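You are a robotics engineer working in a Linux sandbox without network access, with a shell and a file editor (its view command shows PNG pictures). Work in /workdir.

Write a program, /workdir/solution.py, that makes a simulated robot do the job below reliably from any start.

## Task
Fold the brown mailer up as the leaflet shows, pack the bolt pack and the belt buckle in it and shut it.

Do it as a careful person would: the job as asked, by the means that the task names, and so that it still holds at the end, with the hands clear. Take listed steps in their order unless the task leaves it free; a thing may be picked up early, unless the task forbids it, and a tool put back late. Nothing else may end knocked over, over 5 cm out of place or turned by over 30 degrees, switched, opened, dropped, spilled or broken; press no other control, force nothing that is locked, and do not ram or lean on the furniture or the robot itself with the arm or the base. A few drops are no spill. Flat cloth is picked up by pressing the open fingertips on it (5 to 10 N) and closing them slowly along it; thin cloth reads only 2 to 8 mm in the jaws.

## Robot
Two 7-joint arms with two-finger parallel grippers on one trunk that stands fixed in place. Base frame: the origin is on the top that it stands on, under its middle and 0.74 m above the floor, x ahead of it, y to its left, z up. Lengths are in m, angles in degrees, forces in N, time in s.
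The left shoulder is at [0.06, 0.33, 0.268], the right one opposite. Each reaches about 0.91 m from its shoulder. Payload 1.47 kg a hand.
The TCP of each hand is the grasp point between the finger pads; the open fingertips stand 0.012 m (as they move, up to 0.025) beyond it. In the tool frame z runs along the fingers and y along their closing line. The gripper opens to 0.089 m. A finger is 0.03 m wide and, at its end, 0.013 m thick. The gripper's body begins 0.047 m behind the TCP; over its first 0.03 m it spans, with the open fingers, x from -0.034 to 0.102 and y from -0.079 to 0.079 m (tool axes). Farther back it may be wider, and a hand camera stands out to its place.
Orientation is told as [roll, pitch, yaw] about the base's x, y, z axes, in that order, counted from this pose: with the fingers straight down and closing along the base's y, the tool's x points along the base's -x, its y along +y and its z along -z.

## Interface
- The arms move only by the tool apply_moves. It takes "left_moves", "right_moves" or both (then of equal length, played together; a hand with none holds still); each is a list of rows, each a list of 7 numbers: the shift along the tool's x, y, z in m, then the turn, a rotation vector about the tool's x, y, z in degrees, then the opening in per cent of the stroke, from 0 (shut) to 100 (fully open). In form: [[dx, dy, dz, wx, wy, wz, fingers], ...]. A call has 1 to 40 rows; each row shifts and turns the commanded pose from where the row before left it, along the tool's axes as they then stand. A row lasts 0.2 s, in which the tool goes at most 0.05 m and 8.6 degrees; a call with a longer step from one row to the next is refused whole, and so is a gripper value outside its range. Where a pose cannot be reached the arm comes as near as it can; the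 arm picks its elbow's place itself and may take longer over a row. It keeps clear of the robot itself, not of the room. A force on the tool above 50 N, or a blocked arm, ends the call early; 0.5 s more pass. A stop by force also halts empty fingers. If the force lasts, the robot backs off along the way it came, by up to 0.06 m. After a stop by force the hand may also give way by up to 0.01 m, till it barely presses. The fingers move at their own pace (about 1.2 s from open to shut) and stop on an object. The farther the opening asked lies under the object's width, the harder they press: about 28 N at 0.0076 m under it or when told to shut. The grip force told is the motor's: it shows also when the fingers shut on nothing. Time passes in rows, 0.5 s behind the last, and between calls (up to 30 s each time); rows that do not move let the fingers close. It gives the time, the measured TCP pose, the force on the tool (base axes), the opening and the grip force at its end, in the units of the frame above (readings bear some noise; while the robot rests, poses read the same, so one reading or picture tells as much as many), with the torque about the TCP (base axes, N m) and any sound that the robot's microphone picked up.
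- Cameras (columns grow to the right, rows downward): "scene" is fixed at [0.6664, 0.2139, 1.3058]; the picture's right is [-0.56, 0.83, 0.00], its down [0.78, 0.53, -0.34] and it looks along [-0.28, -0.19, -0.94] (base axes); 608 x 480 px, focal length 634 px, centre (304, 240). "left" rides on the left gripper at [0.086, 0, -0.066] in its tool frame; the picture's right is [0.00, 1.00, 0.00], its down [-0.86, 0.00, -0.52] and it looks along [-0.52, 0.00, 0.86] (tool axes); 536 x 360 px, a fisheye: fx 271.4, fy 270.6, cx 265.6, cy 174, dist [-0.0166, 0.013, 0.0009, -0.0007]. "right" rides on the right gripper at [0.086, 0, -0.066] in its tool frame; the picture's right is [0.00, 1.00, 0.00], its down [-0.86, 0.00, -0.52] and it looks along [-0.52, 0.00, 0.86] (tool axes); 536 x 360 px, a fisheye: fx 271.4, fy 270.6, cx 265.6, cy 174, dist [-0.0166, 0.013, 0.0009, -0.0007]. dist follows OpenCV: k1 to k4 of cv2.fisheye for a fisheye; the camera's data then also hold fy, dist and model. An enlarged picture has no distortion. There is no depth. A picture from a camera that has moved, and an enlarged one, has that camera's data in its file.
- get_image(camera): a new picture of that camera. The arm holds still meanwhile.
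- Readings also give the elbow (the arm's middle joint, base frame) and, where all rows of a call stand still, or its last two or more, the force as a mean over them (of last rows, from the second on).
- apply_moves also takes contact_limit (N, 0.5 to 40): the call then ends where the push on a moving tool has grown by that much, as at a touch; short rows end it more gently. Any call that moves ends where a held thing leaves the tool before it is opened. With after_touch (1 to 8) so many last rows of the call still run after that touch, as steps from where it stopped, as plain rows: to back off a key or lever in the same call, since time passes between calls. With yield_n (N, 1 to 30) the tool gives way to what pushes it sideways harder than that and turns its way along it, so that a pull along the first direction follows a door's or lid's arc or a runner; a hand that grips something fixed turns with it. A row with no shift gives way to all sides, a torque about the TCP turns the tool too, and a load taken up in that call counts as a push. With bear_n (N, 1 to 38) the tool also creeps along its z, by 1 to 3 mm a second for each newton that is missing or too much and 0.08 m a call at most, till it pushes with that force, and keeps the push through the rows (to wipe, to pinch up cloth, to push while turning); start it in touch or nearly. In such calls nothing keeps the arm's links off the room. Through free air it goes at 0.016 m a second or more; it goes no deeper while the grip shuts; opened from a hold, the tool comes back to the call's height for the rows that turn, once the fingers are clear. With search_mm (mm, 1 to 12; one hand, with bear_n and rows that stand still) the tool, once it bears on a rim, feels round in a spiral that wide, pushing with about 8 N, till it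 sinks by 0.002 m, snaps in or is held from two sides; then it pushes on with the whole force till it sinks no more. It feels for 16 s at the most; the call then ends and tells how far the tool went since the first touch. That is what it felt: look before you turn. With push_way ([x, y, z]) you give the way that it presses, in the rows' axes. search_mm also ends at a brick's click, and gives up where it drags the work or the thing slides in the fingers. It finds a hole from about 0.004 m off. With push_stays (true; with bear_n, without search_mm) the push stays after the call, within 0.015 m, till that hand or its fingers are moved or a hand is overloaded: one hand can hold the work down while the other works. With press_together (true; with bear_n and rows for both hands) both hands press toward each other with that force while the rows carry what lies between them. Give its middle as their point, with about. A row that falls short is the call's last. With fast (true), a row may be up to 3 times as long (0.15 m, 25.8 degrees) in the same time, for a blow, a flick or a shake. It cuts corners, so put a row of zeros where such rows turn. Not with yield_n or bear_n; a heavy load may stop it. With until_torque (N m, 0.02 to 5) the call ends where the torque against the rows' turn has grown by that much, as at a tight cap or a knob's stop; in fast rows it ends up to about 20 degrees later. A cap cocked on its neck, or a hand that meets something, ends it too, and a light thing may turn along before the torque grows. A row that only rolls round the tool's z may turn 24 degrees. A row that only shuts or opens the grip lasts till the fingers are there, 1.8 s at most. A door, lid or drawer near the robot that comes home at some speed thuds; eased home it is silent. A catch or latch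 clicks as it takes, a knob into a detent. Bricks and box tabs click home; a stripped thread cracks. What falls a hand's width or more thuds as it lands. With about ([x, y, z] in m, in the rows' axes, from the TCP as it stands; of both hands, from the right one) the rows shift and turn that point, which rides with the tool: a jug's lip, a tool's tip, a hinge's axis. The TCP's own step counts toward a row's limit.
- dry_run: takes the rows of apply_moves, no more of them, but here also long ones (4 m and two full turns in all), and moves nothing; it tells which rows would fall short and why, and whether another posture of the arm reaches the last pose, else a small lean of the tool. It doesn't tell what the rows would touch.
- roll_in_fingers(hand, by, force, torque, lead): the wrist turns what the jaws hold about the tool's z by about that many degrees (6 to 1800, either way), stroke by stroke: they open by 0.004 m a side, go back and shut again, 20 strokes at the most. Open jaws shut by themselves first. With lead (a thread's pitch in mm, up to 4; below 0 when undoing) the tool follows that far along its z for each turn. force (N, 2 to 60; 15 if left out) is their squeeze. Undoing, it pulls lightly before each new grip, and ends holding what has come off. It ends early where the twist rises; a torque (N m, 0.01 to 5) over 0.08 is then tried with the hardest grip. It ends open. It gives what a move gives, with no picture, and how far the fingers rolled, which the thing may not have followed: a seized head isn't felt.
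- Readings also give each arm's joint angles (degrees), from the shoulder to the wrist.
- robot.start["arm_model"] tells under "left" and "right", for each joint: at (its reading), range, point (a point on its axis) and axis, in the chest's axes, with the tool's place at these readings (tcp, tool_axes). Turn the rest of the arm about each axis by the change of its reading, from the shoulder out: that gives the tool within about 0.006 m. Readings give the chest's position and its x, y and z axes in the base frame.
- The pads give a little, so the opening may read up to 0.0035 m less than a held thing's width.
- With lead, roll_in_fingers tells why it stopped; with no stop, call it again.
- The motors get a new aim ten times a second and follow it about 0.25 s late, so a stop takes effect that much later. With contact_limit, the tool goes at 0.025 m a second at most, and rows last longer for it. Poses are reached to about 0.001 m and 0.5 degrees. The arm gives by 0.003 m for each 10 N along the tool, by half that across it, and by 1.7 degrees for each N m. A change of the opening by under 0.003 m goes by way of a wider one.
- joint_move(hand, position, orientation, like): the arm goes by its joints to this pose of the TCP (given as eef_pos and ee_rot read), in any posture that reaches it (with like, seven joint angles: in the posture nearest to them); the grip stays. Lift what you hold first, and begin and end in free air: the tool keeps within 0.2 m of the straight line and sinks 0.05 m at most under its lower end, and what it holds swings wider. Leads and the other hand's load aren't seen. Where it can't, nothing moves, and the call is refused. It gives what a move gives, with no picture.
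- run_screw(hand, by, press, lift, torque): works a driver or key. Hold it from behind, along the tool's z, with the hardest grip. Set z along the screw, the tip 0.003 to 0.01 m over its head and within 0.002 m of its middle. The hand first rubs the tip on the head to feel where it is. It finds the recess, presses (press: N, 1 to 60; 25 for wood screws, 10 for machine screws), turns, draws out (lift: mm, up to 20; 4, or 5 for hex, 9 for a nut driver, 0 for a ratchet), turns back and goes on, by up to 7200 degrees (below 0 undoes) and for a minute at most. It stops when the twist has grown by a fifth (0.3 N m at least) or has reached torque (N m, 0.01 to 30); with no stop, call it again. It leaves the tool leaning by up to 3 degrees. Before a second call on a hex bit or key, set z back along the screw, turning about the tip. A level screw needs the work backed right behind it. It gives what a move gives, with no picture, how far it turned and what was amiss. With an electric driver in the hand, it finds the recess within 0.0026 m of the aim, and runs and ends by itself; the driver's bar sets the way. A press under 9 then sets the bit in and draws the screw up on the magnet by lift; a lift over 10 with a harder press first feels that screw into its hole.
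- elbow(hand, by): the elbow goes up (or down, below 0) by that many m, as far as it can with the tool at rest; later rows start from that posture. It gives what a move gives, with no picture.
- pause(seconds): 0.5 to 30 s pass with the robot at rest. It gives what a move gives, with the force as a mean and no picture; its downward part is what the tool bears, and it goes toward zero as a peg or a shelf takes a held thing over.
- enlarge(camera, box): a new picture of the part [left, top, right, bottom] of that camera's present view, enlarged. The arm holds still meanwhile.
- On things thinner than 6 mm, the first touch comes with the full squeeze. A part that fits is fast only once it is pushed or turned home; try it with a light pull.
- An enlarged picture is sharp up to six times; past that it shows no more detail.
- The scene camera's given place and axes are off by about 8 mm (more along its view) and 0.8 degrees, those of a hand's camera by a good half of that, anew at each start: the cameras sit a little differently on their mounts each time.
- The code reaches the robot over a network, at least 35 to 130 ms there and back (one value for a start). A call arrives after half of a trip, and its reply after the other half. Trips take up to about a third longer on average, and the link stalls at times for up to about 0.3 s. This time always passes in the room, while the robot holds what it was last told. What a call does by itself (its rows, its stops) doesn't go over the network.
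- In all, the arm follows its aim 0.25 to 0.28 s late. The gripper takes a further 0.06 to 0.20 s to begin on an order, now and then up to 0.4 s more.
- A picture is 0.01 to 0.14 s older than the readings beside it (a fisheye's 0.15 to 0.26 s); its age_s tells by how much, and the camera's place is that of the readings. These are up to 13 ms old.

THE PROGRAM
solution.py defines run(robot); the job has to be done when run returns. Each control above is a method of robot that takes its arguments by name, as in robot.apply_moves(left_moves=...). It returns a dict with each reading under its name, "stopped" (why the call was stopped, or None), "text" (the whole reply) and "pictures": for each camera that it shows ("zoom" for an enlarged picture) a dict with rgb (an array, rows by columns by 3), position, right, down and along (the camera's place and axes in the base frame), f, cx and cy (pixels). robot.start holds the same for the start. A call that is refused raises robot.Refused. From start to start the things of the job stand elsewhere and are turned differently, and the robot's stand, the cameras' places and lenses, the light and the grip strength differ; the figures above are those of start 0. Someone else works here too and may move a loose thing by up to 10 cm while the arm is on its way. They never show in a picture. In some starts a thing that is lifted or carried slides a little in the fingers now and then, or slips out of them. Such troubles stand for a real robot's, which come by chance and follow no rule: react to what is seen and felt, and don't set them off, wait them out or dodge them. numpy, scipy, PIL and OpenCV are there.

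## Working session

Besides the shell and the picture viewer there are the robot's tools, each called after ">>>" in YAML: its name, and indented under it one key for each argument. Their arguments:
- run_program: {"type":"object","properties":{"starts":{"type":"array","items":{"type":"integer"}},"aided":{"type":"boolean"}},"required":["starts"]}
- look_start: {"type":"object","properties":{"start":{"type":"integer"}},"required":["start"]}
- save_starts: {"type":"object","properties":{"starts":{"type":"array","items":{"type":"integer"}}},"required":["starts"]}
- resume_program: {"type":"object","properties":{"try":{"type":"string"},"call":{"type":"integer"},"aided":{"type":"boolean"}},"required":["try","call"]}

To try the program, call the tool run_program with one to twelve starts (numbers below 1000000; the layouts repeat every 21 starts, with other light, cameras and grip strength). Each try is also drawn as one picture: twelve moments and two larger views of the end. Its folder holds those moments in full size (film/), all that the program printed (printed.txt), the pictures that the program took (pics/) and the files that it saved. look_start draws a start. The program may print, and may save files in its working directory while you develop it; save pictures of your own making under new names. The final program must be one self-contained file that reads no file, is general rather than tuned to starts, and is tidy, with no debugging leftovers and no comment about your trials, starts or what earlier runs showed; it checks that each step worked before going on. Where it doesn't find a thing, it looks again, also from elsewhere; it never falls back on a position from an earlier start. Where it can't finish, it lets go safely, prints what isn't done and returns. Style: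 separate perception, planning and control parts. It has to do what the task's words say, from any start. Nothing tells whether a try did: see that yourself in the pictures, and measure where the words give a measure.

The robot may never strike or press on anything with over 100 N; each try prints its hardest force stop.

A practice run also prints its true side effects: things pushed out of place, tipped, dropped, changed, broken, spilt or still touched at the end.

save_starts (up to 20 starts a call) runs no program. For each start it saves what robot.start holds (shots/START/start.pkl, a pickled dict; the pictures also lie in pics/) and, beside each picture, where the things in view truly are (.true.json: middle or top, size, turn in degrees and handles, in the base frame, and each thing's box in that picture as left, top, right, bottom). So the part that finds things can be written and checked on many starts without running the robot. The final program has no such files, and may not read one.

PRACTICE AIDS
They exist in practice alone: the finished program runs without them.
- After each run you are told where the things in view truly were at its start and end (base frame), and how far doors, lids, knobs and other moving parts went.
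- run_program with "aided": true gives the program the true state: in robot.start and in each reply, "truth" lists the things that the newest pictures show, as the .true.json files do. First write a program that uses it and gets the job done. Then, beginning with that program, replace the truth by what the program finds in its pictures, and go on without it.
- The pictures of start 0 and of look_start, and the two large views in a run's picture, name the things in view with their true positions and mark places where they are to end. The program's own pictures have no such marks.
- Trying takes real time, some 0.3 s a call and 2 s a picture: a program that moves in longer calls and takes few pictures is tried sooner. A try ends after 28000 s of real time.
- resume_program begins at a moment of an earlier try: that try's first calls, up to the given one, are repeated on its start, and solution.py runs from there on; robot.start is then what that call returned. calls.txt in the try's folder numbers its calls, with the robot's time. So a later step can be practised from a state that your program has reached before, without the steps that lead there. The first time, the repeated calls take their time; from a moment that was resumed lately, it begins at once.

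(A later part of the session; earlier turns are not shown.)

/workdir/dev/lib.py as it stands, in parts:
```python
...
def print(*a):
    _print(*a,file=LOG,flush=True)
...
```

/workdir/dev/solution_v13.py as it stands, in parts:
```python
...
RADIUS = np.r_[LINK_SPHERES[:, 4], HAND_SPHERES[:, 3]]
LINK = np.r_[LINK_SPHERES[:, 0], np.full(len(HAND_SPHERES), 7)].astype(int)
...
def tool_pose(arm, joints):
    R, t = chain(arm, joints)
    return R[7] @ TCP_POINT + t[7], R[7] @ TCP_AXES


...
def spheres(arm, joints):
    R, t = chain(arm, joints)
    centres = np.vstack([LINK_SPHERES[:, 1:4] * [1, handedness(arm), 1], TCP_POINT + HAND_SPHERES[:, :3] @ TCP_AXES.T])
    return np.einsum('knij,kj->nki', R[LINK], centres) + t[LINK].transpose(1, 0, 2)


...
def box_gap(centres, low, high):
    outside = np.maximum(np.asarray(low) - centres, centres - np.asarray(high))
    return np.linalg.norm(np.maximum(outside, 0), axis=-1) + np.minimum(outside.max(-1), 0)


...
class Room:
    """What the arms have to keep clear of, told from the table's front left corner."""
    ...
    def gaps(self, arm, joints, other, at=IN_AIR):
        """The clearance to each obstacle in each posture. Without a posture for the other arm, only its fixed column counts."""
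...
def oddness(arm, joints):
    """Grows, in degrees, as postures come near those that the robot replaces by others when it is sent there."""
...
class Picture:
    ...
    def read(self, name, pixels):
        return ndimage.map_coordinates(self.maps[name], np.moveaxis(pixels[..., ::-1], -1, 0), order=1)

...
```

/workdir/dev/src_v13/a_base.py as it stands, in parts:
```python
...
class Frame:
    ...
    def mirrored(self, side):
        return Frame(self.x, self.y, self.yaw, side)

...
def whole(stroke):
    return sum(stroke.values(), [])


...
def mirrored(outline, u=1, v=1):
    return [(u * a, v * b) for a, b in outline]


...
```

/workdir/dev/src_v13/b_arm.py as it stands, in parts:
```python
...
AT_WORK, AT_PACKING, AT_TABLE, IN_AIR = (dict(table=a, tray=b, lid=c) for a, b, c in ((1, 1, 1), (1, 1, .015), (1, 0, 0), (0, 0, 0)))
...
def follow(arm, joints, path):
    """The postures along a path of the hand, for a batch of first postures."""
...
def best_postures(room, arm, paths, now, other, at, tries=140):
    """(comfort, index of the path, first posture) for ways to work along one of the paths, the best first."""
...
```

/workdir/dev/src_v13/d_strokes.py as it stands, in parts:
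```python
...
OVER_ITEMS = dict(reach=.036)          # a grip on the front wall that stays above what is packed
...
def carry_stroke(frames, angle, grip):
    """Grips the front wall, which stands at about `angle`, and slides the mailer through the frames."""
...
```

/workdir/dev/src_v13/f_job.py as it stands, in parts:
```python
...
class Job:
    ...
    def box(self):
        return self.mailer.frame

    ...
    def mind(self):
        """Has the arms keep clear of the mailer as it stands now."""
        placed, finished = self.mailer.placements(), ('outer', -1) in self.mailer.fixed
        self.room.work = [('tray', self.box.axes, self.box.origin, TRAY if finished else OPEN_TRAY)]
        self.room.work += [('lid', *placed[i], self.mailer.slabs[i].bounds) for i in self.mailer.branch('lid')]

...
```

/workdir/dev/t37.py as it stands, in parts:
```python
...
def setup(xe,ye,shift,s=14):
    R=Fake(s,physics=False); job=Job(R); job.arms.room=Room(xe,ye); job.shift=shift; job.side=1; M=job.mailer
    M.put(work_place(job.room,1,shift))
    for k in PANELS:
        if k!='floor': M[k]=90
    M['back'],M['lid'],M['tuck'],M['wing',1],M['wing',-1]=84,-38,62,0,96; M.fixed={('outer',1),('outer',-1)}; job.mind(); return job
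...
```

View /workdir/runs/077_start147/film.png

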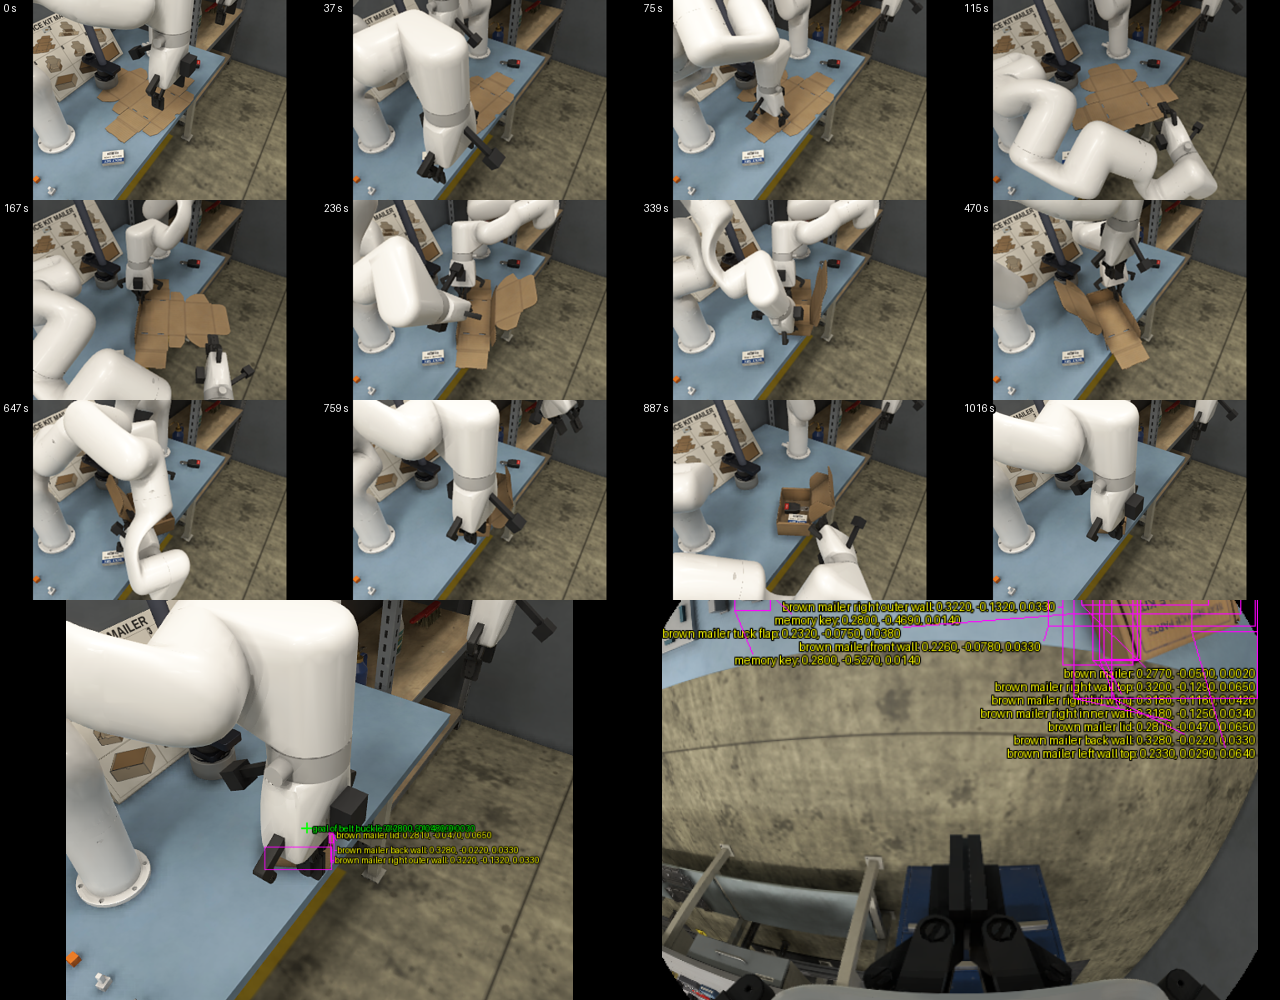

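```bash
cd /workdir; tail -n 110 runs/077_start147/calls.txt | cut -c1-260 | head -70; cat src/b_arm.py
```

```text
357 789.7 s apply_moves
358 791.8 s apply_moves
359 794.9 s joint_move
360 797.6 s joint_move
361 799.4 s joint_move
362 802.1 s joint_move
363 803.2 s pause
364 803.3 s get_image
365 806.6 s joint_move
366 807.7 s pause
367 807.8 s get_image
368 809.5 s joint_move
369 813.8 s joint_move
370 816.0 s joint_move
371 818.3 s joint_move
372 819.8 s joint_move
373 821.0 s joint_move
374 821.8 s apply_moves
375 821.9 s dry_run
376 825.5 s apply_moves
377 827.2 s apply_moves
378 828.0 s apply_moves
379 830.8 s joint_move
380 831.9 s pause
381 832.0 s get_image
382 837.7 s joint_move
383 838.9 s joint_move
384 840.4 s apply_moves
385 840.5 s dry_run
386 842.7 s apply_moves
387 844.5 s apply_moves
388 848.5 s apply_moves
389 850.5 s apply_moves
390 852.8 s apply_moves
391 856.1 s joint_move
392 857.5 s joint_move
393 858.9 s apply_moves
394 859.0 s dry_run
395 860.9 s apply_moves
396 863.9 s apply_moves
397 866.0 s apply_moves
398 866.9 s apply_moves
399 868.5 s apply_moves
400 869.9 s apply_moves
401 873.6 s joint_move
402 874.8 s joint_move
403 876.2 s apply_moves
404 878.9 s apply_moves
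405 882.0 s joint_move
406 885.0 s joint_move
407 887.1 s joint_move
408 888.9 s joint_move
409 890.8 s joint_move
410 892.0 s pause
411 892.1 s get_image
412 894.2 s joint_move
413 895.3 s pause
414 895.4 s get_image
415 899.3 s joint_move
416 903.6 s joint_move
417 905.7 s joint_move
418 907.3 s joint_move
419 908.3 s apply_moves
420 908.4 s dry_run
421 912.8 s apply_moves
422 915.0 s apply_moves
423 915.9 s apply_moves
424 918.9 s joint_move
425 920.0 s pause
426 920.2 s get_image


# ====================================================================== planning: the arms

# The right arm stretched upwards, from its shoulder; the left arm is its mirror image.
JOINT_POINTS = np.array([[0, 0, 0], [0, 0, 0], [0, 0, .293], [.0525, 0, .293], [-.025, 0, .6355],
                         [-.025, 0, .6355], [-.101, 0, .7325]])
TCP_POINT, TCP_AXES = np.array([-.101, 0, .8825]), np.diag([-1., -1., 1.])
JOINT_LOW = np.array([-175, -116, -175, -3, -175, -95, -175.])
JOINT_HIGH = np.array([175, 118, 175, 181, 175, 178, 175.])
LEVERAGE = np.array([1, 1, 1, 1, .5, .7, .3])
SHOULDER = {'left': np.array([.06, .33, .268]), 'right': np.array([.06, -.33, .268])}
# Spheres that cover the links (link, x, y, z, radius) and the hand (x, y, z, radius in tool axes).
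LINK_SPHERES = np.array([
    [0, 0, 0, -.22, .052], [0, 0, 0, -.15, .048], [1, 0, 0, -.07, .047], [1, 0, 0, 0, .047], [1, 0, .03, 0, .047],
    [2, 0, .08, 0, .047], [2, 0, .085, .06, .042], [2, 0, .075, .11, .047], [2, 0, .03, .14, .045],
    [2, 0, 0, .085, .057], [2, 0, 0, .12, .058], [2, 0, 0, .16, .053],
    [3, 0, 0, .21, .044], [3, .025, .005, .255, .043], [3, .0525, .02, .293, .045],
    [3, .0525, -.02, .293, .045], [4, .0525, -.085, .293, .048], [4, .015, -.09, .33, .048],
    [4, -.02, -.08, .37, .048], [4, -.025, -.02, .4, .042], [4, -.025, 0, .44, .04], [4, -.025, 0, .48, .04],
    [5, -.025, -.01, .5, .04], [5, -.025, -.045, .54, .032], [5, -.025, -.058, .59, .03],
    [5, -.025, -.045, .6355, .04], [6, -.025, .015, .6355, .042], [6, -.06, .01, .6355, .042],
    [6, -.101, 0, .625, .042], [6, -.101, 0, .68, .04], [6, -.101, 0, .73, .04]])
HAND_SPHERES = np.array([
    [0, 0, -.115, .04], [0, .022, -.075, .032], [0, -.022, -.075, .032], [0, .07, -.053, .014],
    [0, -.07, -.053, .014], [0, .055, -.07, .014], [0, -.055, -.07, .014], [.088, 0, -.07, .018],
    [.06, 0, -.095, .012], [-.058, 0, -.1, .025], [0, 0, -.03, .025], [0, 0, .005, .018],
    [0, .038, .014, .022], [0, -.038, .014, .022]])
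RADIUS = np.r_[LINK_SPHERES[:, 4], HAND_SPHERES[:, 3]]
LINK = np.r_[LINK_SPHERES[:, 0], np.full(len(HAND_SPHERES), 7)].astype(int)
FINGER = np.arange(len(LINK)) >= len(LINK) - 4
# By how much the hand may come closer to each part than the arm may.
AT_WORK, AT_PACKING, AT_TABLE, IN_AIR = (dict(table=a, tray=b, lid=c) for a, b, c in ((1, 1, 1), (1, 1, .015), (1, 0, 0), (0, 0, 0)))
# Postures that take the left arm from behind the shelf's post to before it: drawn in, raised, and turned to the front.
ROUND_THE_POST = np.array([[-143., -43, -20, 116, 25, 138, 100], [-116, -42, 9, 66, -22, 144, 56], [3, -36, 12, 63, 15, 138, 70]])


def handedness(arm):
    return -1 if arm == 'left' else 1


def chain(arm, joints):
    """Rotation and shift of each link for a batch of postures."""
    q = np.radians(np.atleast_2d(joints))
    R, t = np.empty((8, len(q), 3, 3)), np.empty((8, len(q), 3))
    R[0], t[0] = np.eye(3), SHOULDER[arm]
    for i in range(7):
        step, c, s = np.zeros((len(q), 3, 3)), np.cos(q[:, i]), np.sin(q[:, i])
        a, b, s = (0, 1, s * handedness(arm)) if i % 2 == 0 else (2, 0, s)
        step[:, a, a], step[:, b, b], step[:, b, a], step[:, a, b], step[:, 3 - a - b, 3 - a - b] = c, c, s, -s, 1
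        R[i + 1] = R[i] @ step
        t[i + 1] = t[i] + (R[i] - R[i + 1]) @ JOINT_POINTS[i]
    return R, t


def tool_pose(arm, joints):
    R, t = chain(arm, joints)
    return R[7] @ TCP_POINT + t[7], R[7] @ TCP_AXES


def solve(arm, hand, joints, rounds):
    """Least-motion inverse kinematics from a batch of postures; also tells which of them arrive."""
    q = np.array(np.atleast_2d(joints), float)
    for k in range(rounds + 1):
        R, t = chain(arm, q)
        tcp = R[7] @ TCP_POINT + t[7]
        miss = np.c_[hand.p - tcp, .3 * Rotation.from_matrix(hand.R @ (R[7] @ TCP_AXES).transpose(0, 2, 1)).as_rotvec()]
        worst = np.abs(miss).max(1)
        if k == rounds or worst.max() < 2e-4:
            return q, worst < 6e-4
        axes = np.stack([R[i][:, :, 1] if i % 2 else R[i][:, :, 2] * handedness(arm) for i in range(7)], 1)
        levers = tcp[:, None] - np.stack([R[i] @ JOINT_POINTS[i] + t[i] for i in range(7)], 1)
        J = np.concatenate([np.cross(axes, levers), .3 * axes], 2)
        dq = (J @ np.linalg.solve(J.transpose(0, 2, 1) @ J + 1e-5 * np.eye(6), miss[..., None]))[..., 0]
        dq *= np.minimum(1, .4 / (np.abs(dq).max(1, keepdims=True) + 1e-9))
        q = np.clip(q + np.degrees(dq), JOINT_LOW, JOINT_HIGH)


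def spheres(arm, joints):
    R, t = chain(arm, joints)
    centres = np.vstack([LINK_SPHERES[:, 1:4] * [1, handedness(arm), 1], TCP_POINT + HAND_SPHERES[:, :3] @ TCP_AXES.T])
    return np.einsum('knij,kj->nki', R[LINK], centres) + t[LINK].transpose(1, 0, 2)


def outwards(arm, joints):
    """How far all of the arm is out on its own side of the trunk."""
    return (-handedness(arm) * spheres(arm, joints)[0, :, 1] - RADIUS).min()


def box_gap(centres, low, high):
    outside = np.maximum(np.asarray(low) - centres, centres - np.asarray(high))
    return np.linalg.norm(np.maximum(outside, 0), axis=-1) + np.minimum(outside.max(-1), 0)


def sphere_gap(a, radius_a, b, radius_b):
    square = (a * a).sum(-1)[:, :, None] + (b * b).sum(-1)[:, None] - 2 * a @ b.transpose(0, 2, 1)
    return (np.sqrt(np.maximum(square, 0)) - radius_a[:, None] - radius_b).min((1, 2))


class Room:
    """What the arms have to keep clear of, told from the table's front left corner."""

    def __init__(self, front=.37, end=.45):
        self.front, self.end = front, end
        self.fixed = [((front - .235, end + .02, -1), (front - .2, end + .06, 2)),        # shelf posts
                      ((-1, end + .02, -1), (front - .585, end + .06, 2)),
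                      ((-1, end + .02, .24), (front - .2, 2, .295)),                      # shelf boards and their load
                      ((-1, end + .11, -1), (front - .32, 2, .368)),
                      ((-1, end + .02, .695), (front - .2, 2, .76)),
                      ((-1, -2, -1), (front - .68, 2, 2)),                                # wall
                      ((-1, -.25, -1), (front - .47, .25, .33)),                          # leaflets
                      ((-1, -1.2, -1), (front - .42, end - .95, .33)),
                      ((-.02, -.02, -1), (.02, .02, 1.2)), ((-.07, -.035, -1), (.075, .035, .115))]   # trunk
        self.table = ((-1, -2, -.1), (front, end, .035))
        self.work = []         # the parts of the mailer: name, axes, origin and the corners of a box in these axes

    def depth_in_work(self, point):
        return max((-box_gap((point - origin) @ axes, *box) for _, axes, origin, box in self.work), default=0)

    def behind_post(self, joints):
        """Whether the left arm, in this posture, reaches into the shelf behind its front post."""
        x, y, _ = spheres('left', joints)[0].T
        return y[-1] > self.end + .04 and (x[np.abs(y - self.end - .04) < .04] < self.front - .22).any()

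    def gaps(self, arm, joints, other, at=IN_AIR):
        """The clearance to each obstacle in each posture. Without a posture for the other arm, only its fixed column counts."""
        c = spheres(arm, joints)
        moving, body = LINK >= 2, (LINK == 7) & ~FINGER
        steadiness = np.where(LINK == 2, 2, 1)        # close to the shoulder, half the clearance is as good
        gaps = [((box_gap(c, *box) - RADIUS) * steadiness)[:, moving].min(1) for box in self.fixed]
        gaps.append((box_gap(c[:, body], (-1, -2, -.04), (self.front, self.end, -.008)) - RADIUS[body]).min(1))
        for name, axes, origin, box in [('table', np.eye(3), 0, self.table)] + self.work:
            gaps.append((box_gap((c - origin) @ axes, *box) - RADIUS + at[name] * (LINK == 7))[:, LINK >= 3].min(1))
        gaps += [(box_gap(c, (.044, y, -1), (.076, y, .132)) - .051 - RADIUS)[:, LINK == 7].min(1) for y in (.33, -.33)]    # the arms' feet
        for a, b in ((LINK >= 5, LINK <= 2), (LINK == 7, (LINK == 3) | (LINK == 4))):
            gaps.append(sphere_gap(c[:, a], RADIUS[a], c[:, b], RADIUS[b]))
        there, joints = (LINK <= 1, np.zeros(7)) if other is None else (LINK >= 0, other)
        wary = RADIUS + .012 * (LINK == 2)            # the robot itself keeps farther off the shoulders
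        gaps.append(sphere_gap(c[:, moving], wary[moving], spheres(OTHER[arm], joints)[:, there], wary[there]))
        return np.array(gaps)


def follow(arm, joints, path):
    """The postures along a path of the hand, for a batch of first postures."""
    track, arrived = [], True
    for hand in [path[0]] + between(path, .04, 14):
        joints, good = solve(arm, hand, joints, 5)
        track.append(joints)
        arrived = arrived & good
    return np.array(track), arrived


def comfort(room, arm, track, other, at):
    """A length that grows with clearance and with the distance from joint limits and singular postures."""
    gap = room.gaps(arm, track.reshape(-1, 7), other, at).reshape(-1, *track.shape[:2]).min((0, 1))
    slack = np.minimum(track - JOINT_LOW, JOINT_HIGH - track) + [0, 0, 0, 2, 0, 0, 0]
    shoulder = np.hypot(track[..., 1], np.abs(track[..., 2]) - 90) - 12
    slack = np.min([slack.min(2), shoulder, track[..., 3] - 15, np.abs(track[..., 5])], (0, 1))
    return np.minimum(np.minimum(gap, .0016 * slack), .04)


def oddness(arm, joints):
    """Grows, in degrees, as postures come near those that the robot replaces by others when it is sent there."""
    q = np.atleast_2d(joints)
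    R, t = chain(arm, q)
    to_wrist = R[5] @ JOINT_POINTS[5] + t[5] - SHOULDER[arm]
    to_wrist /= np.linalg.norm(to_wrist, axis=1, keepdims=True)
    level = np.hypot(*to_wrist.T[:2])
    elbow_drop = level - np.cross(to_wrist, R[3][:, :, 1])[:, 2]
    crouch = np.minimum(2 * (-42 - q[:, 1]), 150 * (.58 - level))       # the wrist stands low over the shoulder
    wrist_slack = np.minimum(q - JOINT_LOW, JOINT_HIGH - q)[:, 4:].min(1)
    return np.maximum([40 * (elbow_drop - .2), crouch, 25 - wrist_slack, 18 - np.abs(q[:, 5]), 45 - q[:, 3]], 0).sum(0)


def best_postures(room, arm, paths, now, other, at, tries=140):
    """(comfort, index of the path, first posture) for ways to work along one of the paths, the best first."""
    seeds = np.random.default_rng(0).uniform([-90, -50, -90, 60, -170, -70, -150], [110, 80, 150, 160, 170, 130, 150], (tries, 7))
    seeds[:tries // 2, 4] *= .35
    seeds[:tries // 2, 5] = 65
    seeds[0] = now
    found = []
    for index, path in enumerate(paths):
        first, good = solve(arm, path[0], seeds, 30)
        if good.any():
            track, good = follow(arm, first[good], path)
            track = track[:, good]
            if good.any():
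                scores = comfort(room, arm, track, other, at)
                costs = 2.5e-5 * np.linalg.norm(track[0] - now, axis=1) + 2e-4 * oddness(arm, track[0]) - scores
                found += [(cost, score, index, first) for cost, score, first in zip(costs, scores, track[0])]
    return [way[1:] for way in sorted(found, key=itemgetter(0))]


class Route:
    """Straight joint moves that take an arm clear of everything from one posture to another."""

    def __init__(self, room, arm, start, goal, other, attempt=0):
        self.room, self.arm, self.other = room, arm, other
        self.ends = np.array([start, goal])
        self.end_gaps = room.gaps(arm, self.ends, other)[:, None]
        self.rng, self.wanted = np.random.default_rng(attempt), .027
        way = [start, goal] if self.free(start, goal)[0] else self.search()
        self.waypoints = self.shortened(self.smoothed(self.shortened(way)))[1:] if way else []

    def clearance(self, a, b):
        """The least clearance of each move from a to b. What is near at the route's ends counts only if it stays near."""
        lines = np.linspace(np.atleast_2d(a), np.atleast_2d(b), int(np.abs(b - a).max() / 3) + 3)
        postures = lines.reshape(-1, 7)
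        tcp = tool_pose(self.arm, postures)[0].reshape(len(lines), -1, 3)
        direct = np.linalg.norm(tcp - np.linspace(tcp[0], tcp[-1], len(tcp)), axis=2) < .17
        high = tcp[..., 2] > np.minimum(tcp[0, :, 2], tcp[-1, :, 2]) - .04
        gaps = self.room.gaps(self.arm, postures, self.other)
        gaps[gaps > (self.end_gaps - .002 + .0004 * cdist(postures, self.ends, 'chebyshev')).min(2)] = 1
        return np.where(direct & high, gaps.min(0).reshape(len(lines), -1), -1).min(0)

    def free(self, a, b):
        return self.clearance(a, b) > self.wanted

    def search(self):
        """Grows a tree from each end till they meet. The longer that takes, the less clearance will do."""
        rng, branches = self.rng, [[[end]] for end in self.ends]
        for self.wanted in np.interp(range(500), (120, 300), (.027, .013)):
            grown, far = sorted(branches, key=len)
            tips, far_tips = (np.array([branch[-1] for branch in tree]) for tree in (grown, far))
            aims = np.r_[rng.choice(tips, 20), rng.choice(far_tips, 10)] + rng.normal(size=(30, 7)) * rng.uniform(5, 100, (30, 1))
            aims = np.clip(aims, JOINT_LOW + 8, JOINT_HIGH - 8)
            nearest = cdist(aims * LEVERAGE, tips * LEVERAGE).argmin(1)
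            steps = aims - tips[nearest]
            new = tips[nearest] + steps * np.minimum(1, rng.uniform(5, 24, (30, 1)) / np.abs(steps).max(1, keepdims=True))
            good = self.free(tips[nearest], new)
            grown += [grown[i] + [tip] for i, tip in zip(nearest[good], new[good])]
            if good.any():
                apart = cdist(new[good] * LEVERAGE, far_tips * LEVERAGE)
                i, j = np.unravel_index(apart.argmin(), apart.shape)
                link = np.linspace(new[good][i], far_tips[j], int(apart.min() / 30) + 2)
                if self.free(link[:-1], link[1:]).all():
                    return (grown[i - len(apart)] + list(link[1:-1]) + far[j][::-1])[::1 if grown is branches[0] else -1]
        return None

    def shortened(self, way):
        short, i = way[:1], 0
        while i < len(way) - 1:
            i = next(j for j in range(len(way) - 1, i, -1) if j == i + 1 or self.free(way[i], way[j])[0])
            short.append(way[i])
        return short

    def smoothed(self, way):
        """The way with its corners moved to where the legs are short and well clear, and the postures plain."""
        for spread, i in product((25, 18, 12, 12, 8, 5), range(1, len(way) - 1)):
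            if oddness(self.arm, way[i]) < 1 and self.clearance(np.array(way[i - 1:i + 1]), np.array(way[i:i + 2])).min() > .045:
                continue
            steps = self.rng.normal(size=(30, 7)) * spread / LEVERAGE * (self.rng.random((30, 7)) < .5)
            tries = np.clip(np.vstack([way[i], way[i] + steps]), JOINT_LOW + 8, JOINT_HIGH - 8)
            length = sum(np.linalg.norm((tries - way[k]) * LEVERAGE, axis=1) for k in (i - 1, i + 1))
            clear = np.minimum(self.clearance(way[i - 1], tries), self.clearance(tries, way[i + 1]))
            cost = length + 4 * oddness(self.arm, tries) - 4000 * np.minimum(clear, .05)
            way[i] = tries[np.where(clear > self.wanted, cost, np.inf).argmin()]
        return way


def robot_spheres(reading):
    """Spheres that cover both arms and their fingers, as the readings tell them."""
    centres, radii = [], []
    for arm in OTHER:
        joints, half = reading[arm + '_joint angles'], reading[arm + '_gripper_width'] / 2 + .008
        (p,), (R,) = tool_pose(arm, joints)
        centres += [spheres(arm, joints)[0], p + np.array([(0, y, z) for y in (-half, half) for z in (.008, -.02)]) @ R.T]
        radii += [RADIUS + .004, np.full(4, .021)]
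    return np.concatenate(centres), np.concatenate(radii)
```

```bash
cd /workdir; cat > solution.py <<'E'
def run(robot):
    s = robot.start
    print(s['text'][:900])
    for k in ('left_joint angles', 'right_joint angles', 'left_eef_pos', 'left_ee_rot', 'left_elbow', 'left_ft_force', 'stopped'):
        print(k, s.get(k))
E
```

```text
(no output)
```

>>> resume_program:
  try: "077_start147"
  call: 401

```text
start 147: the program ran to its end; ended at 881 s after 0 calls; force stops 0; side effects: kit box lid is still touched; kit box right dust is still touched; picture: runs/078_start147/film.png
truly, at the start (base frame, m): brown mailer middle [0.248, 0.014, 0.002], turned 83.0 degrees; bolt pack middle [0.282, -0.283, 0.009], turned -139.0 degrees; brown mailer inside top [0.244, 0.014, 0.003], turned 83.0 degrees; belt buckle middle [0.248, 0.325, 0.011], turned 23.0 degrees; brown mailer left front ear middle [0.32, -0.111, 0.002], turned to -0.0 degrees (shut 90.0, open 0.0); brown mailer right front ear middle [0.347, 0.118, 0.002], turned to -0.0 degrees (shut 90.0, open 0.0); brown mailer left wall top middle [0.229, -0.145, 0.002], turned to 0.0 degrees (shut 90.0, open 0.0); brown mailer right inner wall middle [0.27, 0.207, 0.002], turned to 0.0 degrees (shut 90.0, open 0.0); brown mailer left inner wall middle [0.225, -0.179, 0.002], turned to 0.0 degrees (shut 90.0, open 0.0); brown mailer left outer wall middle [0.233, -0.11, 0.002], turned to -0.0 degrees (shut 90.0, open 0.0); brown mailer front wall middle [0.335, 0.003, 0.002], turned to 0.0 degrees (shut 90.0, open 0.0); brown mailer right wall top middle [0.266, 0.172, 0.002], turned to 0.0 degrees (shut 90.0, open 0.0); brown mailer right outer wall middle [0.262, 0.138,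 0.002], turned to -0.0 degrees (shut 90.0, open 0.0); brown mailer right back ear middle [0.175, 0.138, 0.002], turned to 0.0 degrees (shut 90.0, open 0.0); brown mailer left back ear middle [0.148, -0.09, 0.002], turned to 0.0 degrees (shut 90.0, open 0.0); memory key middle [0.28, -0.469, 0.014], turned 82.0 degrees
truly, at the end (base frame, m): brown mailer middle [0.295, -0.051, 0.002], turned -61.0 degrees; bolt pack middle [0.318, -0.072, 0.012], turned -152.0 degrees; brown mailer inside top [0.299, -0.049, 0.003], turned -61.0 degrees; belt buckle middle [0.287, -0.022, 0.014], turned -150.0 degrees; brown mailer right lid wing middle [0.402, -0.059, 0.112], turned to 163.8 degrees (shut 90.0, open 0.0); brown mailer lid middle [0.377, -0.005, 0.108], turned to -33.7 degrees (shut 90.0, open 0.0); brown mailer tuck flap middle [0.396, 0.006, 0.177], turned to 61.2 degrees (shut 90.0, open 0.0); brown mailer right back ear middle [0.368, -0.113, 0.033], turned to 89.5 degrees (shut 90.0, open 0.0); brown mailer right wall top middle [0.339, -0.13, 0.065], turned to 87.1 degrees (shut 90.0, open 0.0); brown mailer back wall middle [0.346, -0.022, 0.033], turned to 86.1 degrees (shut 90.0, open 0.0); brown mailer right inner wall middle [0.337, -0.126, 0.034], turned to 92.3 degrees (shut 90.0, open 0.0); brown mailer right outer wall middle [0.341, -0.133, 0.033], turned to 89.5 degrees (shut 90.0, open 0.0); brown mailer left lid wing middle [0.323, 0.055, 0.122], turned to 99.0 degrees (shut 90.0, open 0.0); brown mailer right front ear middle [0.312, -0.145, 0.032], turned to 89.5 degrees (shut 90.0, open 0.0); brown mailer front wall middle [0.246, -0.079, 0.033], turned to 89.3 degrees (shut 90.0, open 0.0); brown mailer left back ear middle [0.28, 0.044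, 0.033], turned to 89.5 degrees (shut 90.0, open 0.0)
truly, parts that move: brown mailer left front ear turns from 90 (shut) to 0 (open) degrees: -0 at the start, -0 to 151.3 on the way, 89.5 at the end; brown mailer right front ear turns from 90 (shut) to 0 (open) degrees: -0 at the start, -0 to 147.7 on the way, 89.5 at the end; brown mailer left wall top turns from 90 (shut) to 0 (open) degrees: 0 at the start, 0 to 98.1 on the way, 92.4 at the end; brown mailer right inner wall turns from 90 (shut) to 0 (open) degrees: 0 at the start, 0 to 110.2 on the way, 92.3 at the end; brown mailer left inner wall turns from 90 (shut) to 0 (open) degrees: 0 at the start, 0 to 109.8 on the way, 87 at the end; brown mailer left outer wall turns from 90 (shut) to 0 (open) degrees: -0 at the start, -0.2 to 90.4 on the way, 89.5 at the end; brown mailer front wall turns from 90 (shut) to 0 (open) degrees: 0 at the start, 0 to 129.9 on the way, 89.3 at the end; brown mailer right wall top turns from 90 (shut) to 0 (open) degrees: 0 at the start, 0 to 92.6 on the way, 87.1 at the end
t: 881.2
left_eef_pos: [0.2507, -0.067, 0.2489]
left_ee_rot: [-11.9, -38.9, -45.9]
left_ft_force: [-0.2, 0.2, -0.1]
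left_wrist_torque: [-0.03, 0.0, 0.02]
left_gripper_width: 0.0557
left_grasp_force: 0.0
left_joint angles: [-44.0, 68.5, 118.4, 150.0, -88.1, 58.2, -109.3]
left_elbow: [0.2813, 0.4799, 0.3992]
right_eef_pos: [0.4217, -0.0688, 0.1255]
right_ee_rot: [-69.6, 49.3, -125.4]
right_ft_force: [0.1, -0.9, -0.9]
right_wrist_torque: [0.03, -0.04, 0.02]
right_gripper_width: 0.0124
right_grasp_force: 1.5
right_joint angles: [-48.3, 66.2, 66.5, 113.1, 11.6, 69.0, -78.1]
right_elbow: [0.281, -0.5039, 0.3672]
the left upper arm leant on something, up to 26 N
chest position: [-0.0001, 0.0002, 0.2679]
chest axes: [[1.0, 0.0, 0.0], [0.0, 1.0, 0.0001], [0.0, -0.0001, 1.0]]
stops so far: 1
stopped (left hand): the arm was blocked (upper arm on something outside); the commanded pose is now the me
left_joint angles [-44.0, 68.5, 118.4, 150.0, -88.1, 58.2, -109.3]
right_joint angles [-48.3, 66.2, 66.5, 113.1, 11.6, 69.0, -78.1]
left_eef_pos [0.2507, -0.067, 0.2489]
left_ee_rot [-11.9, -38.9, -45.9]
left_elbow [0.2813, 0.4799, 0.3992]
left_ft_force [-0.2, 0.2, -0.1]
stopped stopped (left hand): the arm was blocked (upper arm on something outside); the commanded pose is now the measured one
```

```bash
cd /workdir; cp dev/solution_v13.py solution.py; cat dev/off.py | head -30; cat > /tmp/t140.py <<'E'
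exec(open("/workdir/dev/off.py").read())
room=Room(.37,.49); q=np.array([-44.0, 68.5, 118.4, 150.0, -88.1, 58.2, -109.3]); o=np.array([-48.3, 66.2, 66.5, 113.1, 11.6, 69.0, -78.1])
print(np.round(room.gaps('left',q,o)[:,0],3)); c=spheres('left',q)[0]
g=box_gap(c,*room.fixed[0])-RADIUS
for i in np.argsort(g)[:5]: print(i,LINK[i],np.round(c[i],3),RADIUS[i],round(g[i],4))
g=box_gap(c,*room.fixed[2])-RADIUS
for i in np.argsort(g)[:5]: print(i,LINK[i],np.round(c[i],3),RADIUS[i],round(g[i],4))
print(oddness('left',q), tool_pose('left',q)[0])
E
python3 /tmp/t140.py; ls -t runs/077_start147/pics | head -0; python3 - <<'E'
import json,glob
for f in sorted(glob.glob('/workdir/runs/077_start147/pics/*.json'))[-8:]: print(f, open(f).read()[:200].replace('\n',''))
E
```

```text
# offline helpers
import sys,pickle,json,glob,os
os.chdir('/tmp')
for f in sorted(glob.glob('/workdir/src/[a-f]_*.py'))+['/workdir/dev/dbg.py']: exec(compile(open(f).read(),f,'exec'))
trace=print
CORNER={0:(.37,.49),1:(.32,.39),3:(.32,.39),6:(.32,.39),5:(.37,.39),10:(.37,.39),**{k:(.37,.44) for k in(2,4,7,8,18)},**{k:(.37,.49) for k in(13,15,16)},**{k:(.37,.54) for k in(9,11,12,14,17,19,20)}}
def start(s):
    r=pickle.load(open(f'/workdir/shots/{s}/start.pkl','rb')); T={}
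    for f in glob.glob(f'/workdir/shots/{s}/pics/*.true.json')+glob.glob(f'/workdir/shots/{(s+21)%42}/pics/*.true.json'):
        for t in json.load(open(f))['things']: T.setdefault(t['name'],t)
    r['truth']=list(T.values()); return r
def why(room,arm,path,now,other):
    b=best_postures(room,arm,[path],now,other,AT_WORK)
    if not b:
        seeds=np.random.default_rng(0).uniform(JOINT_LOW,JOINT_HIGH,(100,7))
        print('unreachable at',[i for i,h in enumerate(path) if not solve(arm,h,seeds,40)[1].any()],'of',len(path)); return
    for c,p,q in b[:1]:
        T=follow(arm,q,path)[0][:,0]; C=spheres(arm,T); out={}
        for i,box in enumerate(room.fixed): out['fix%d'%i]=np.where(LINK>=2,box_gap(C,*box)-RADIUS,1)
        near=(LINK>=3)&(LINK<7); out['table']=np.where(near,box_gap(C,*room.table)-RADIUS,1)
        out['handtable']=np.where((LINK==7)&~FINGER,box_gap(C,(-1,-2,-.04),(room.front,room.end,-.008))-RADIUS,1)
        for i,(n,ax,o,box) in enumerate(room.work): out['work%d'%i]=np.where(near,box_gap((C-o)@ax,*box)-RADIUS,1)
        d=lambda a,ra,b,rb:(np.linalg.norm(a[:,:,None]-b[:,None],axis=-1)-ra[:,None]-rb).min(2)
        out['self']=np.where(LINK>=5,d(C,RADIUS,C[:,LINK<=2],RADIUS[LINK<=2]),1); m=(LINK==3)|(LINK==4); out['self2']=np.where(LINK==7,d(C,RADIUS,C[:,m],RADIUS[m]),1)
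        if other is not None: out['other']=np.where(LINK>=2,d(C,RADIUS,spheres(OTHER[arm],other),RADIUS),1)
        print('  why %.3f'%c,np.round(T[0]),np.round(T[-1]),'J6min %.0f J4 %.0f-%.0f lim %.0f'%(np.abs(T[:,5]).min(),T[:,3].min(),T[:,3].max(),np.minimum(T-JOINT_LOW,JOINT_HIGH-T).min()),' '.join('%s=%.3f@%d/%d:s%d'%(k,v.min(),v.min(1).argmin(),len(T),v.min(0).argmin()-len(LINK_SPHERES)) for k,v in out.items() if v.min()<.025))
WHY=False
_prep=Arms.prepare
def prep(s,arm,path,*a,**k):
    try: return _prep(s,arm,path,*a,**k)
[0.01  0.374 0.029 0.158 0.254 0.447 0.259 0.432 0.129 0.153 0.237 0.175 0.276 0.224 0.089 0.218 0.091]
12 3 [0.201 0.466 0.345] 0.044 0.0098
11 2 [0.167 0.433 0.327] 0.053 0.0236
13 3 [0.24  0.477 0.377] 0.043 0.0346
10 2 [0.14  0.408 0.312] 0.058 0.0444
14 3 [0.27  0.482 0.415] 0.045 0.0591
12 3 [0.201 0.466 0.345] 0.044 0.0294
11 2 [0.167 0.433 0.327] 0.053 0.0299
10 2 [0.14  0.408 0.312] 0.058 0.0458
9 2 [0.117 0.385 0.299] 0.057 0.0681
8 2 [0.175 0.399 0.319] 0.045 0.0688
[14.587] [[ 0.2504 -0.0672  0.2487]]
/workdir/runs/077_start147/pics/416_right.json {"position": [0.3509, -0.2042, 0.3381], "right": [-0.9817, -0.1904, 0.0005], "down": [-0.1408, 0.7279, 0.671], "along": [-0.1282, 0.6587, -0.7415], "f": 271.4, "cx": 265.6, "cy": 174.0, "fy": 270.6, "
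/workdir/runs/077_start147/pics/419_right.json {"position": [0.3318, 0.0501, 0.3066], "right": [0.8123, -0.5832, -0.0008], "down": [-0.4986, -0.6952, 0.5178], "along": [-0.3026, -0.4202, -0.8555], "f": 271.4, "cx": 265.6, "cy": 174.0, "fy": 270.6,
/workdir/runs/077_start147/pics/433_right.json {"position": [0.3474, -0.2025, 0.3383], "right": [-0.9877, -0.1565, -0.0008], "down": [-0.1165, 0.7317, 0.6716], "along": [-0.1045, 0.6634, -0.741], "f": 271.4, "cx": 265.6, "cy": 174.0, "fy": 270.6, 
/workdir/runs/077_start147/pics/465_right.json {"position": [0.3469, -0.2019, 0.3385], "right": [0.9889, 0.1491, -0.0034], "down": [0.1441, -0.9607, -0.2375], "along": [-0.0386, 0.2344, -0.9714], "f": 271.4, "cx": 265.6, "cy": 174.0, "fy": 270.6, 
/workdir/runs/077_start147/pics/468_right.json {"position": [0.4126, -0.1499, 0.3496], "right": [0.785, 0.6194, 0.0005], "down": [0.61, -0.7729, -0.1748], "along": [-0.1078, 0.1375, -0.9846], "f": 271.4, "cx": 265.6, "cy": 174.0, "fy": 270.6, "dis
/workdir/runs/077_start147/pics/480_right.json {"position": [0.35, -0.2009, 0.3387], "right": [-0.983, -0.1835, 0.0006], "down": [-0.136, 0.7302, 0.6696], "along": [-0.1233, 0.6581, -0.7427], "f": 271.4, "cx": 265.6, "cy": 174.0, "fy": 270.6, "dis
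/workdir/runs/077_start147/pics/501_right.json {"position": [0.3487, -0.1993, 0.3386], "right": [0.9845, 0.1756, -0.001], "down": [0.1703, -0.9557, -0.24], "along": [-0.0431, 0.2361, -0.9708], "f": 271.4, "cx": 265.6, "cy": 174.0, "fy": 270.6, "di
/workdir/runs/077_start147/pics/521_right.json {"position": [0.3329, -0.201, 0.3391], "right": [0.9887, 0.1502, 0.0006], "down": [0.1458, -0.9592, -0.2419], "along": [-0.0358, 0.2393, -0.9703], "f": 271.4, "cx": 265.6, "cy": 174.0, "fy": 270.6, "d
```

```bash
cd /workdir; export OMP_NUM_THREADS=1 OPENBLAS_NUM_THREADS=1; cat dev/t37.py | head -20; cat > dev/t140.py <<'E'
exec(open("/workdir/dev/t37.py").read().split("if __name__")[0])
o=np.array([-48.3, 66.2, 66.5, 113.1, 11.6, 69.0, -78.1]); rp=np.array([10,-17,-12,128,-4,68,0.])
for xe,ye,shift in ((.37,.49,.02),(.37,.495,.02),(.365,.49,.02),(.37,.49,0),(.37,.44,0),(.37,.39,0),(.32,.39,0),(.37,.54,0),(.37,.54,.04)):
    job=setup(xe,ye,shift,0); job.mind(); room=job.room; print(xe,ye,shift)
    st=carry_stroke([job.box.mirrored(1)],86,OVER_ITEMS); path=whole(st); seen=[]
    for c,i,q in best_postures(room,'left',[path],np.array([-45,-24,45,126,18,73,-8.]),rp,AT_WORK):
        if any(np.abs(q-s).max()<25 for s in seen) or c<.004: continue
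        seen.append(q); T=follow('left',q,path)[0][:,0]; g=room.gaps('left',T,rp,AT_WORK).min(1)
        print('   %.3f'%c,np.round(q),np.round(T[-1]),'post %.3f'%g[0],'odd %.0f'%oddness('left',q)[0])
        if len(seen)>3: break
E
python3 dev/t140.py
```

```text
# map of direct packing feasibility
exec(open("/workdir/dev/off.py").read()); exec(open("/workdir/dev/fake.py").read()); import time
from multiprocessing import Pool
def setup(xe,ye,shift,s=14):
    R=Fake(s,physics=False); job=Job(R); job.arms.room=Room(xe,ye); job.shift=shift; job.side=1; M=job.mailer
    M.put(work_place(job.room,1,shift))
    for k in PANELS:
        if k!='floor': M[k]=90
    M['back'],M['lid'],M['tuck'],M['wing',1],M['wing',-1]=84,-38,62,0,96; M.fixed={('outer',1),('outer',-1)}; job.mind(); return job
def direct(job,item,u):
    out=[]
    for arm in OTHER:
        best=-1
        for way in (1,-1):
            goal=Frame(*job.box.to_base((u,0,0))[:2],job.box.yaw-90*way)
            st=[pick_stroke(item,0,way)|r for r in place_strokes(item,0,way,job.box,goal,True)]
            f=best_postures(job.room,arm,[whole(s) for s in st],job.arms.joints(arm),None,AT_PACKING,tries=60)
            best=max([best]+[c for c,_,_ in f])
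            if best>.02: break
        out.append(best)
0.37 0.49 0.02
   0.040 [ -31.   78.  108.  157.  -91.   81. -111.] [ -33.   77.  110.  157.  -88.   81. -112.] post 0.049 odd 22
   0.024 [ -47.   42.  115.  158.  -75.   46. -115.] [ -55.   39.  123.  159.  -69.   42. -119.] post 0.027 odd 1
   0.023 [ 132.  -42.  -64.  158.  -75.   45. -115.] [ 124.  -39.  -57.  159.  -68.   42. -120.] post 0.028 odd 1
   0.020 [ -21.  -31.   77.  140. -128.  -34.  -42.] [ -17.  -28.   74.  139. -135.  -34.  -35.] post 0.201 odd 0
0.37 0.495 0.02
   0.040 [ -33.   71.  108.  157.  -89.   74. -111.] [ -35.   70.  111.  157.  -86.   74. -112.] post 0.043 odd 18
   0.035 [ 147.  -72.  -72.  157.  -89.   75. -111.] [ 145.  -71.  -69.  157.  -86.   75. -112.] post 0.044 odd 18
   0.028 [ -45.   46.  114.  158.  -77.   49. -114.] [ -51.   43.  120.  159.  -71.   46. -118.] post 0.028 odd 3
   0.023 [ 132.  -42.  -64.  158.  -75.   45. -115.] [ 124.  -39.  -57.  159.  -68.   42. -120.] post 0.033 odd 1
0.365 0.49 0.02
   0.040 [ -33.   71.  108.  157.  -89.   74. -111.] [ -35.   70.  111.  157.  -86.   74. -112.] post 0.042 odd 18
   0.024 [ -47.   42.  115.  158.  -75.   46. -115.] [ -55.   39.  123.  159.  -69.   42. -119.] post 0.027 odd 1
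   0.023 [ 132.  -42.  -64.  158.  -75.   45. -115.] [ 124.  -39.  -57.  159.  -68.   42. -120.] post 0.028 odd 1
   0.020 [ -21.  -31.   77.  140. -128.  -34.  -42.] [ -17.  -28.   74.  139. -135.  -34.  -35.] post 0.199 odd 0
0.37 0.49 0
   0.040 [ -32.   58.  107.  154.  -84.   63. -111.] [ -36.   56.  110.  154.  -81.   61. -112.] post 0.041 odd 10
   0.034 [ -22.   93.  107.  154.  -99.   97. -111.] [ -22.   93.  109.  154.  -96.   98. -112.] post 0.072 odd 33
   0.023 [ -26.  -29.   84.  135. -132.  -33.  -35.] [ -23.  -27.   82.  134. -138.  -33.  -30.] post 0.210 odd 0
   0.028 [ 150.  -66.  -74.  153.  -88.   71. -110.] [ 148.  -65.  -71.  154.  -85.   70. -111.] post 0.045 odd 15
0.37 0.44 0
   0.023 [ -26.  -29.   84.  135. -132.  -33.  -35.] [ -23.  -27.   82.  134. -138.  -33.  -30.] post 0.165 odd 0
   0.029 [ -22.   93.  107.  154.  -99.   97. -111.] [ -22.   93.  109.  154.  -96.   98. -112.] post 0.029 odd 33
   0.011 [  8. -43.  75. 156.  64.  32. 149.] [ 14. -39.  68. 157.  55.  29. 155.] post 0.170 odd 2
   0.004 [ -48.   32.  117.  155.  -69.   37. -117.] [  48.  -21.   27.  162.    0.   17. -166.] post 0.004 odd 0
0.37 0.39 0
   0.023 [ -26.  -29.   84.  135. -132.  -33.  -35.] [ -23.  -27.   82.  134. -138.  -33.  -30.] post 0.122 odd 0
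   0.011 [  8. -43.  75. 156.  64.  32. 149.] [ 14. -39.  68. 157.  55.  29. 155.] post 0.135 odd 2
0.32 0.39 0
   0.021 [ -19.  -32.   81.  136. -131.  -35.  -32.] [ -16.  -31.   79.  136. -136.  -35.  -28.] post 0.107 odd 0
0.37 0.54 0
   0.040 [ -36.   50.  108.  154.  -81.   55. -112.] [ -40.   47.  112.  155.  -76.   53. -114.] post 0.087 odd 6
   0.034 [ -22.   93.  107.  154.  -99.   97. -111.] [ -22.   93.  109.  154.  -96.   98. -112.] post 0.113 odd 33
   0.023 [ -26.  -29.   84.  135. -132.  -33.  -35.] [ -23.  -27.   82.  134. -138.  -33.  -30.] post 0.256 odd 0
   0.028 [ 150.  -66.  -74.  153.  -88.   71. -110.] [ 148.  -65.  -71.  154.  -85.   70. -111.] post 0.095 odd 15
0.37 0.54 0.04
   0.033 [ -49.   52.  116.  161.  -78.   53. -115.] [ -55.   49.  121.  162.  -73.   50. -119.] post 0.050 odd 5
   0.033 [ 129.  -49.  -63.  161.  -77.   50. -116.] [ 123.  -47.  -57.  162.  -71.   47. -120.] post 0.052 odd 3
   0.035 [ -35.   82.  109.  161.  -91.   84. -113.] [ -37.   82.  112.  161.  -88.   84. -114.] post 0.076 odd 24
   0.035 [ 143.  -78.  -70.  161.  -90.   80. -113.] [ 142.  -78.  -68.  161.  -87.   80. -114.] post 0.070 odd 21
```

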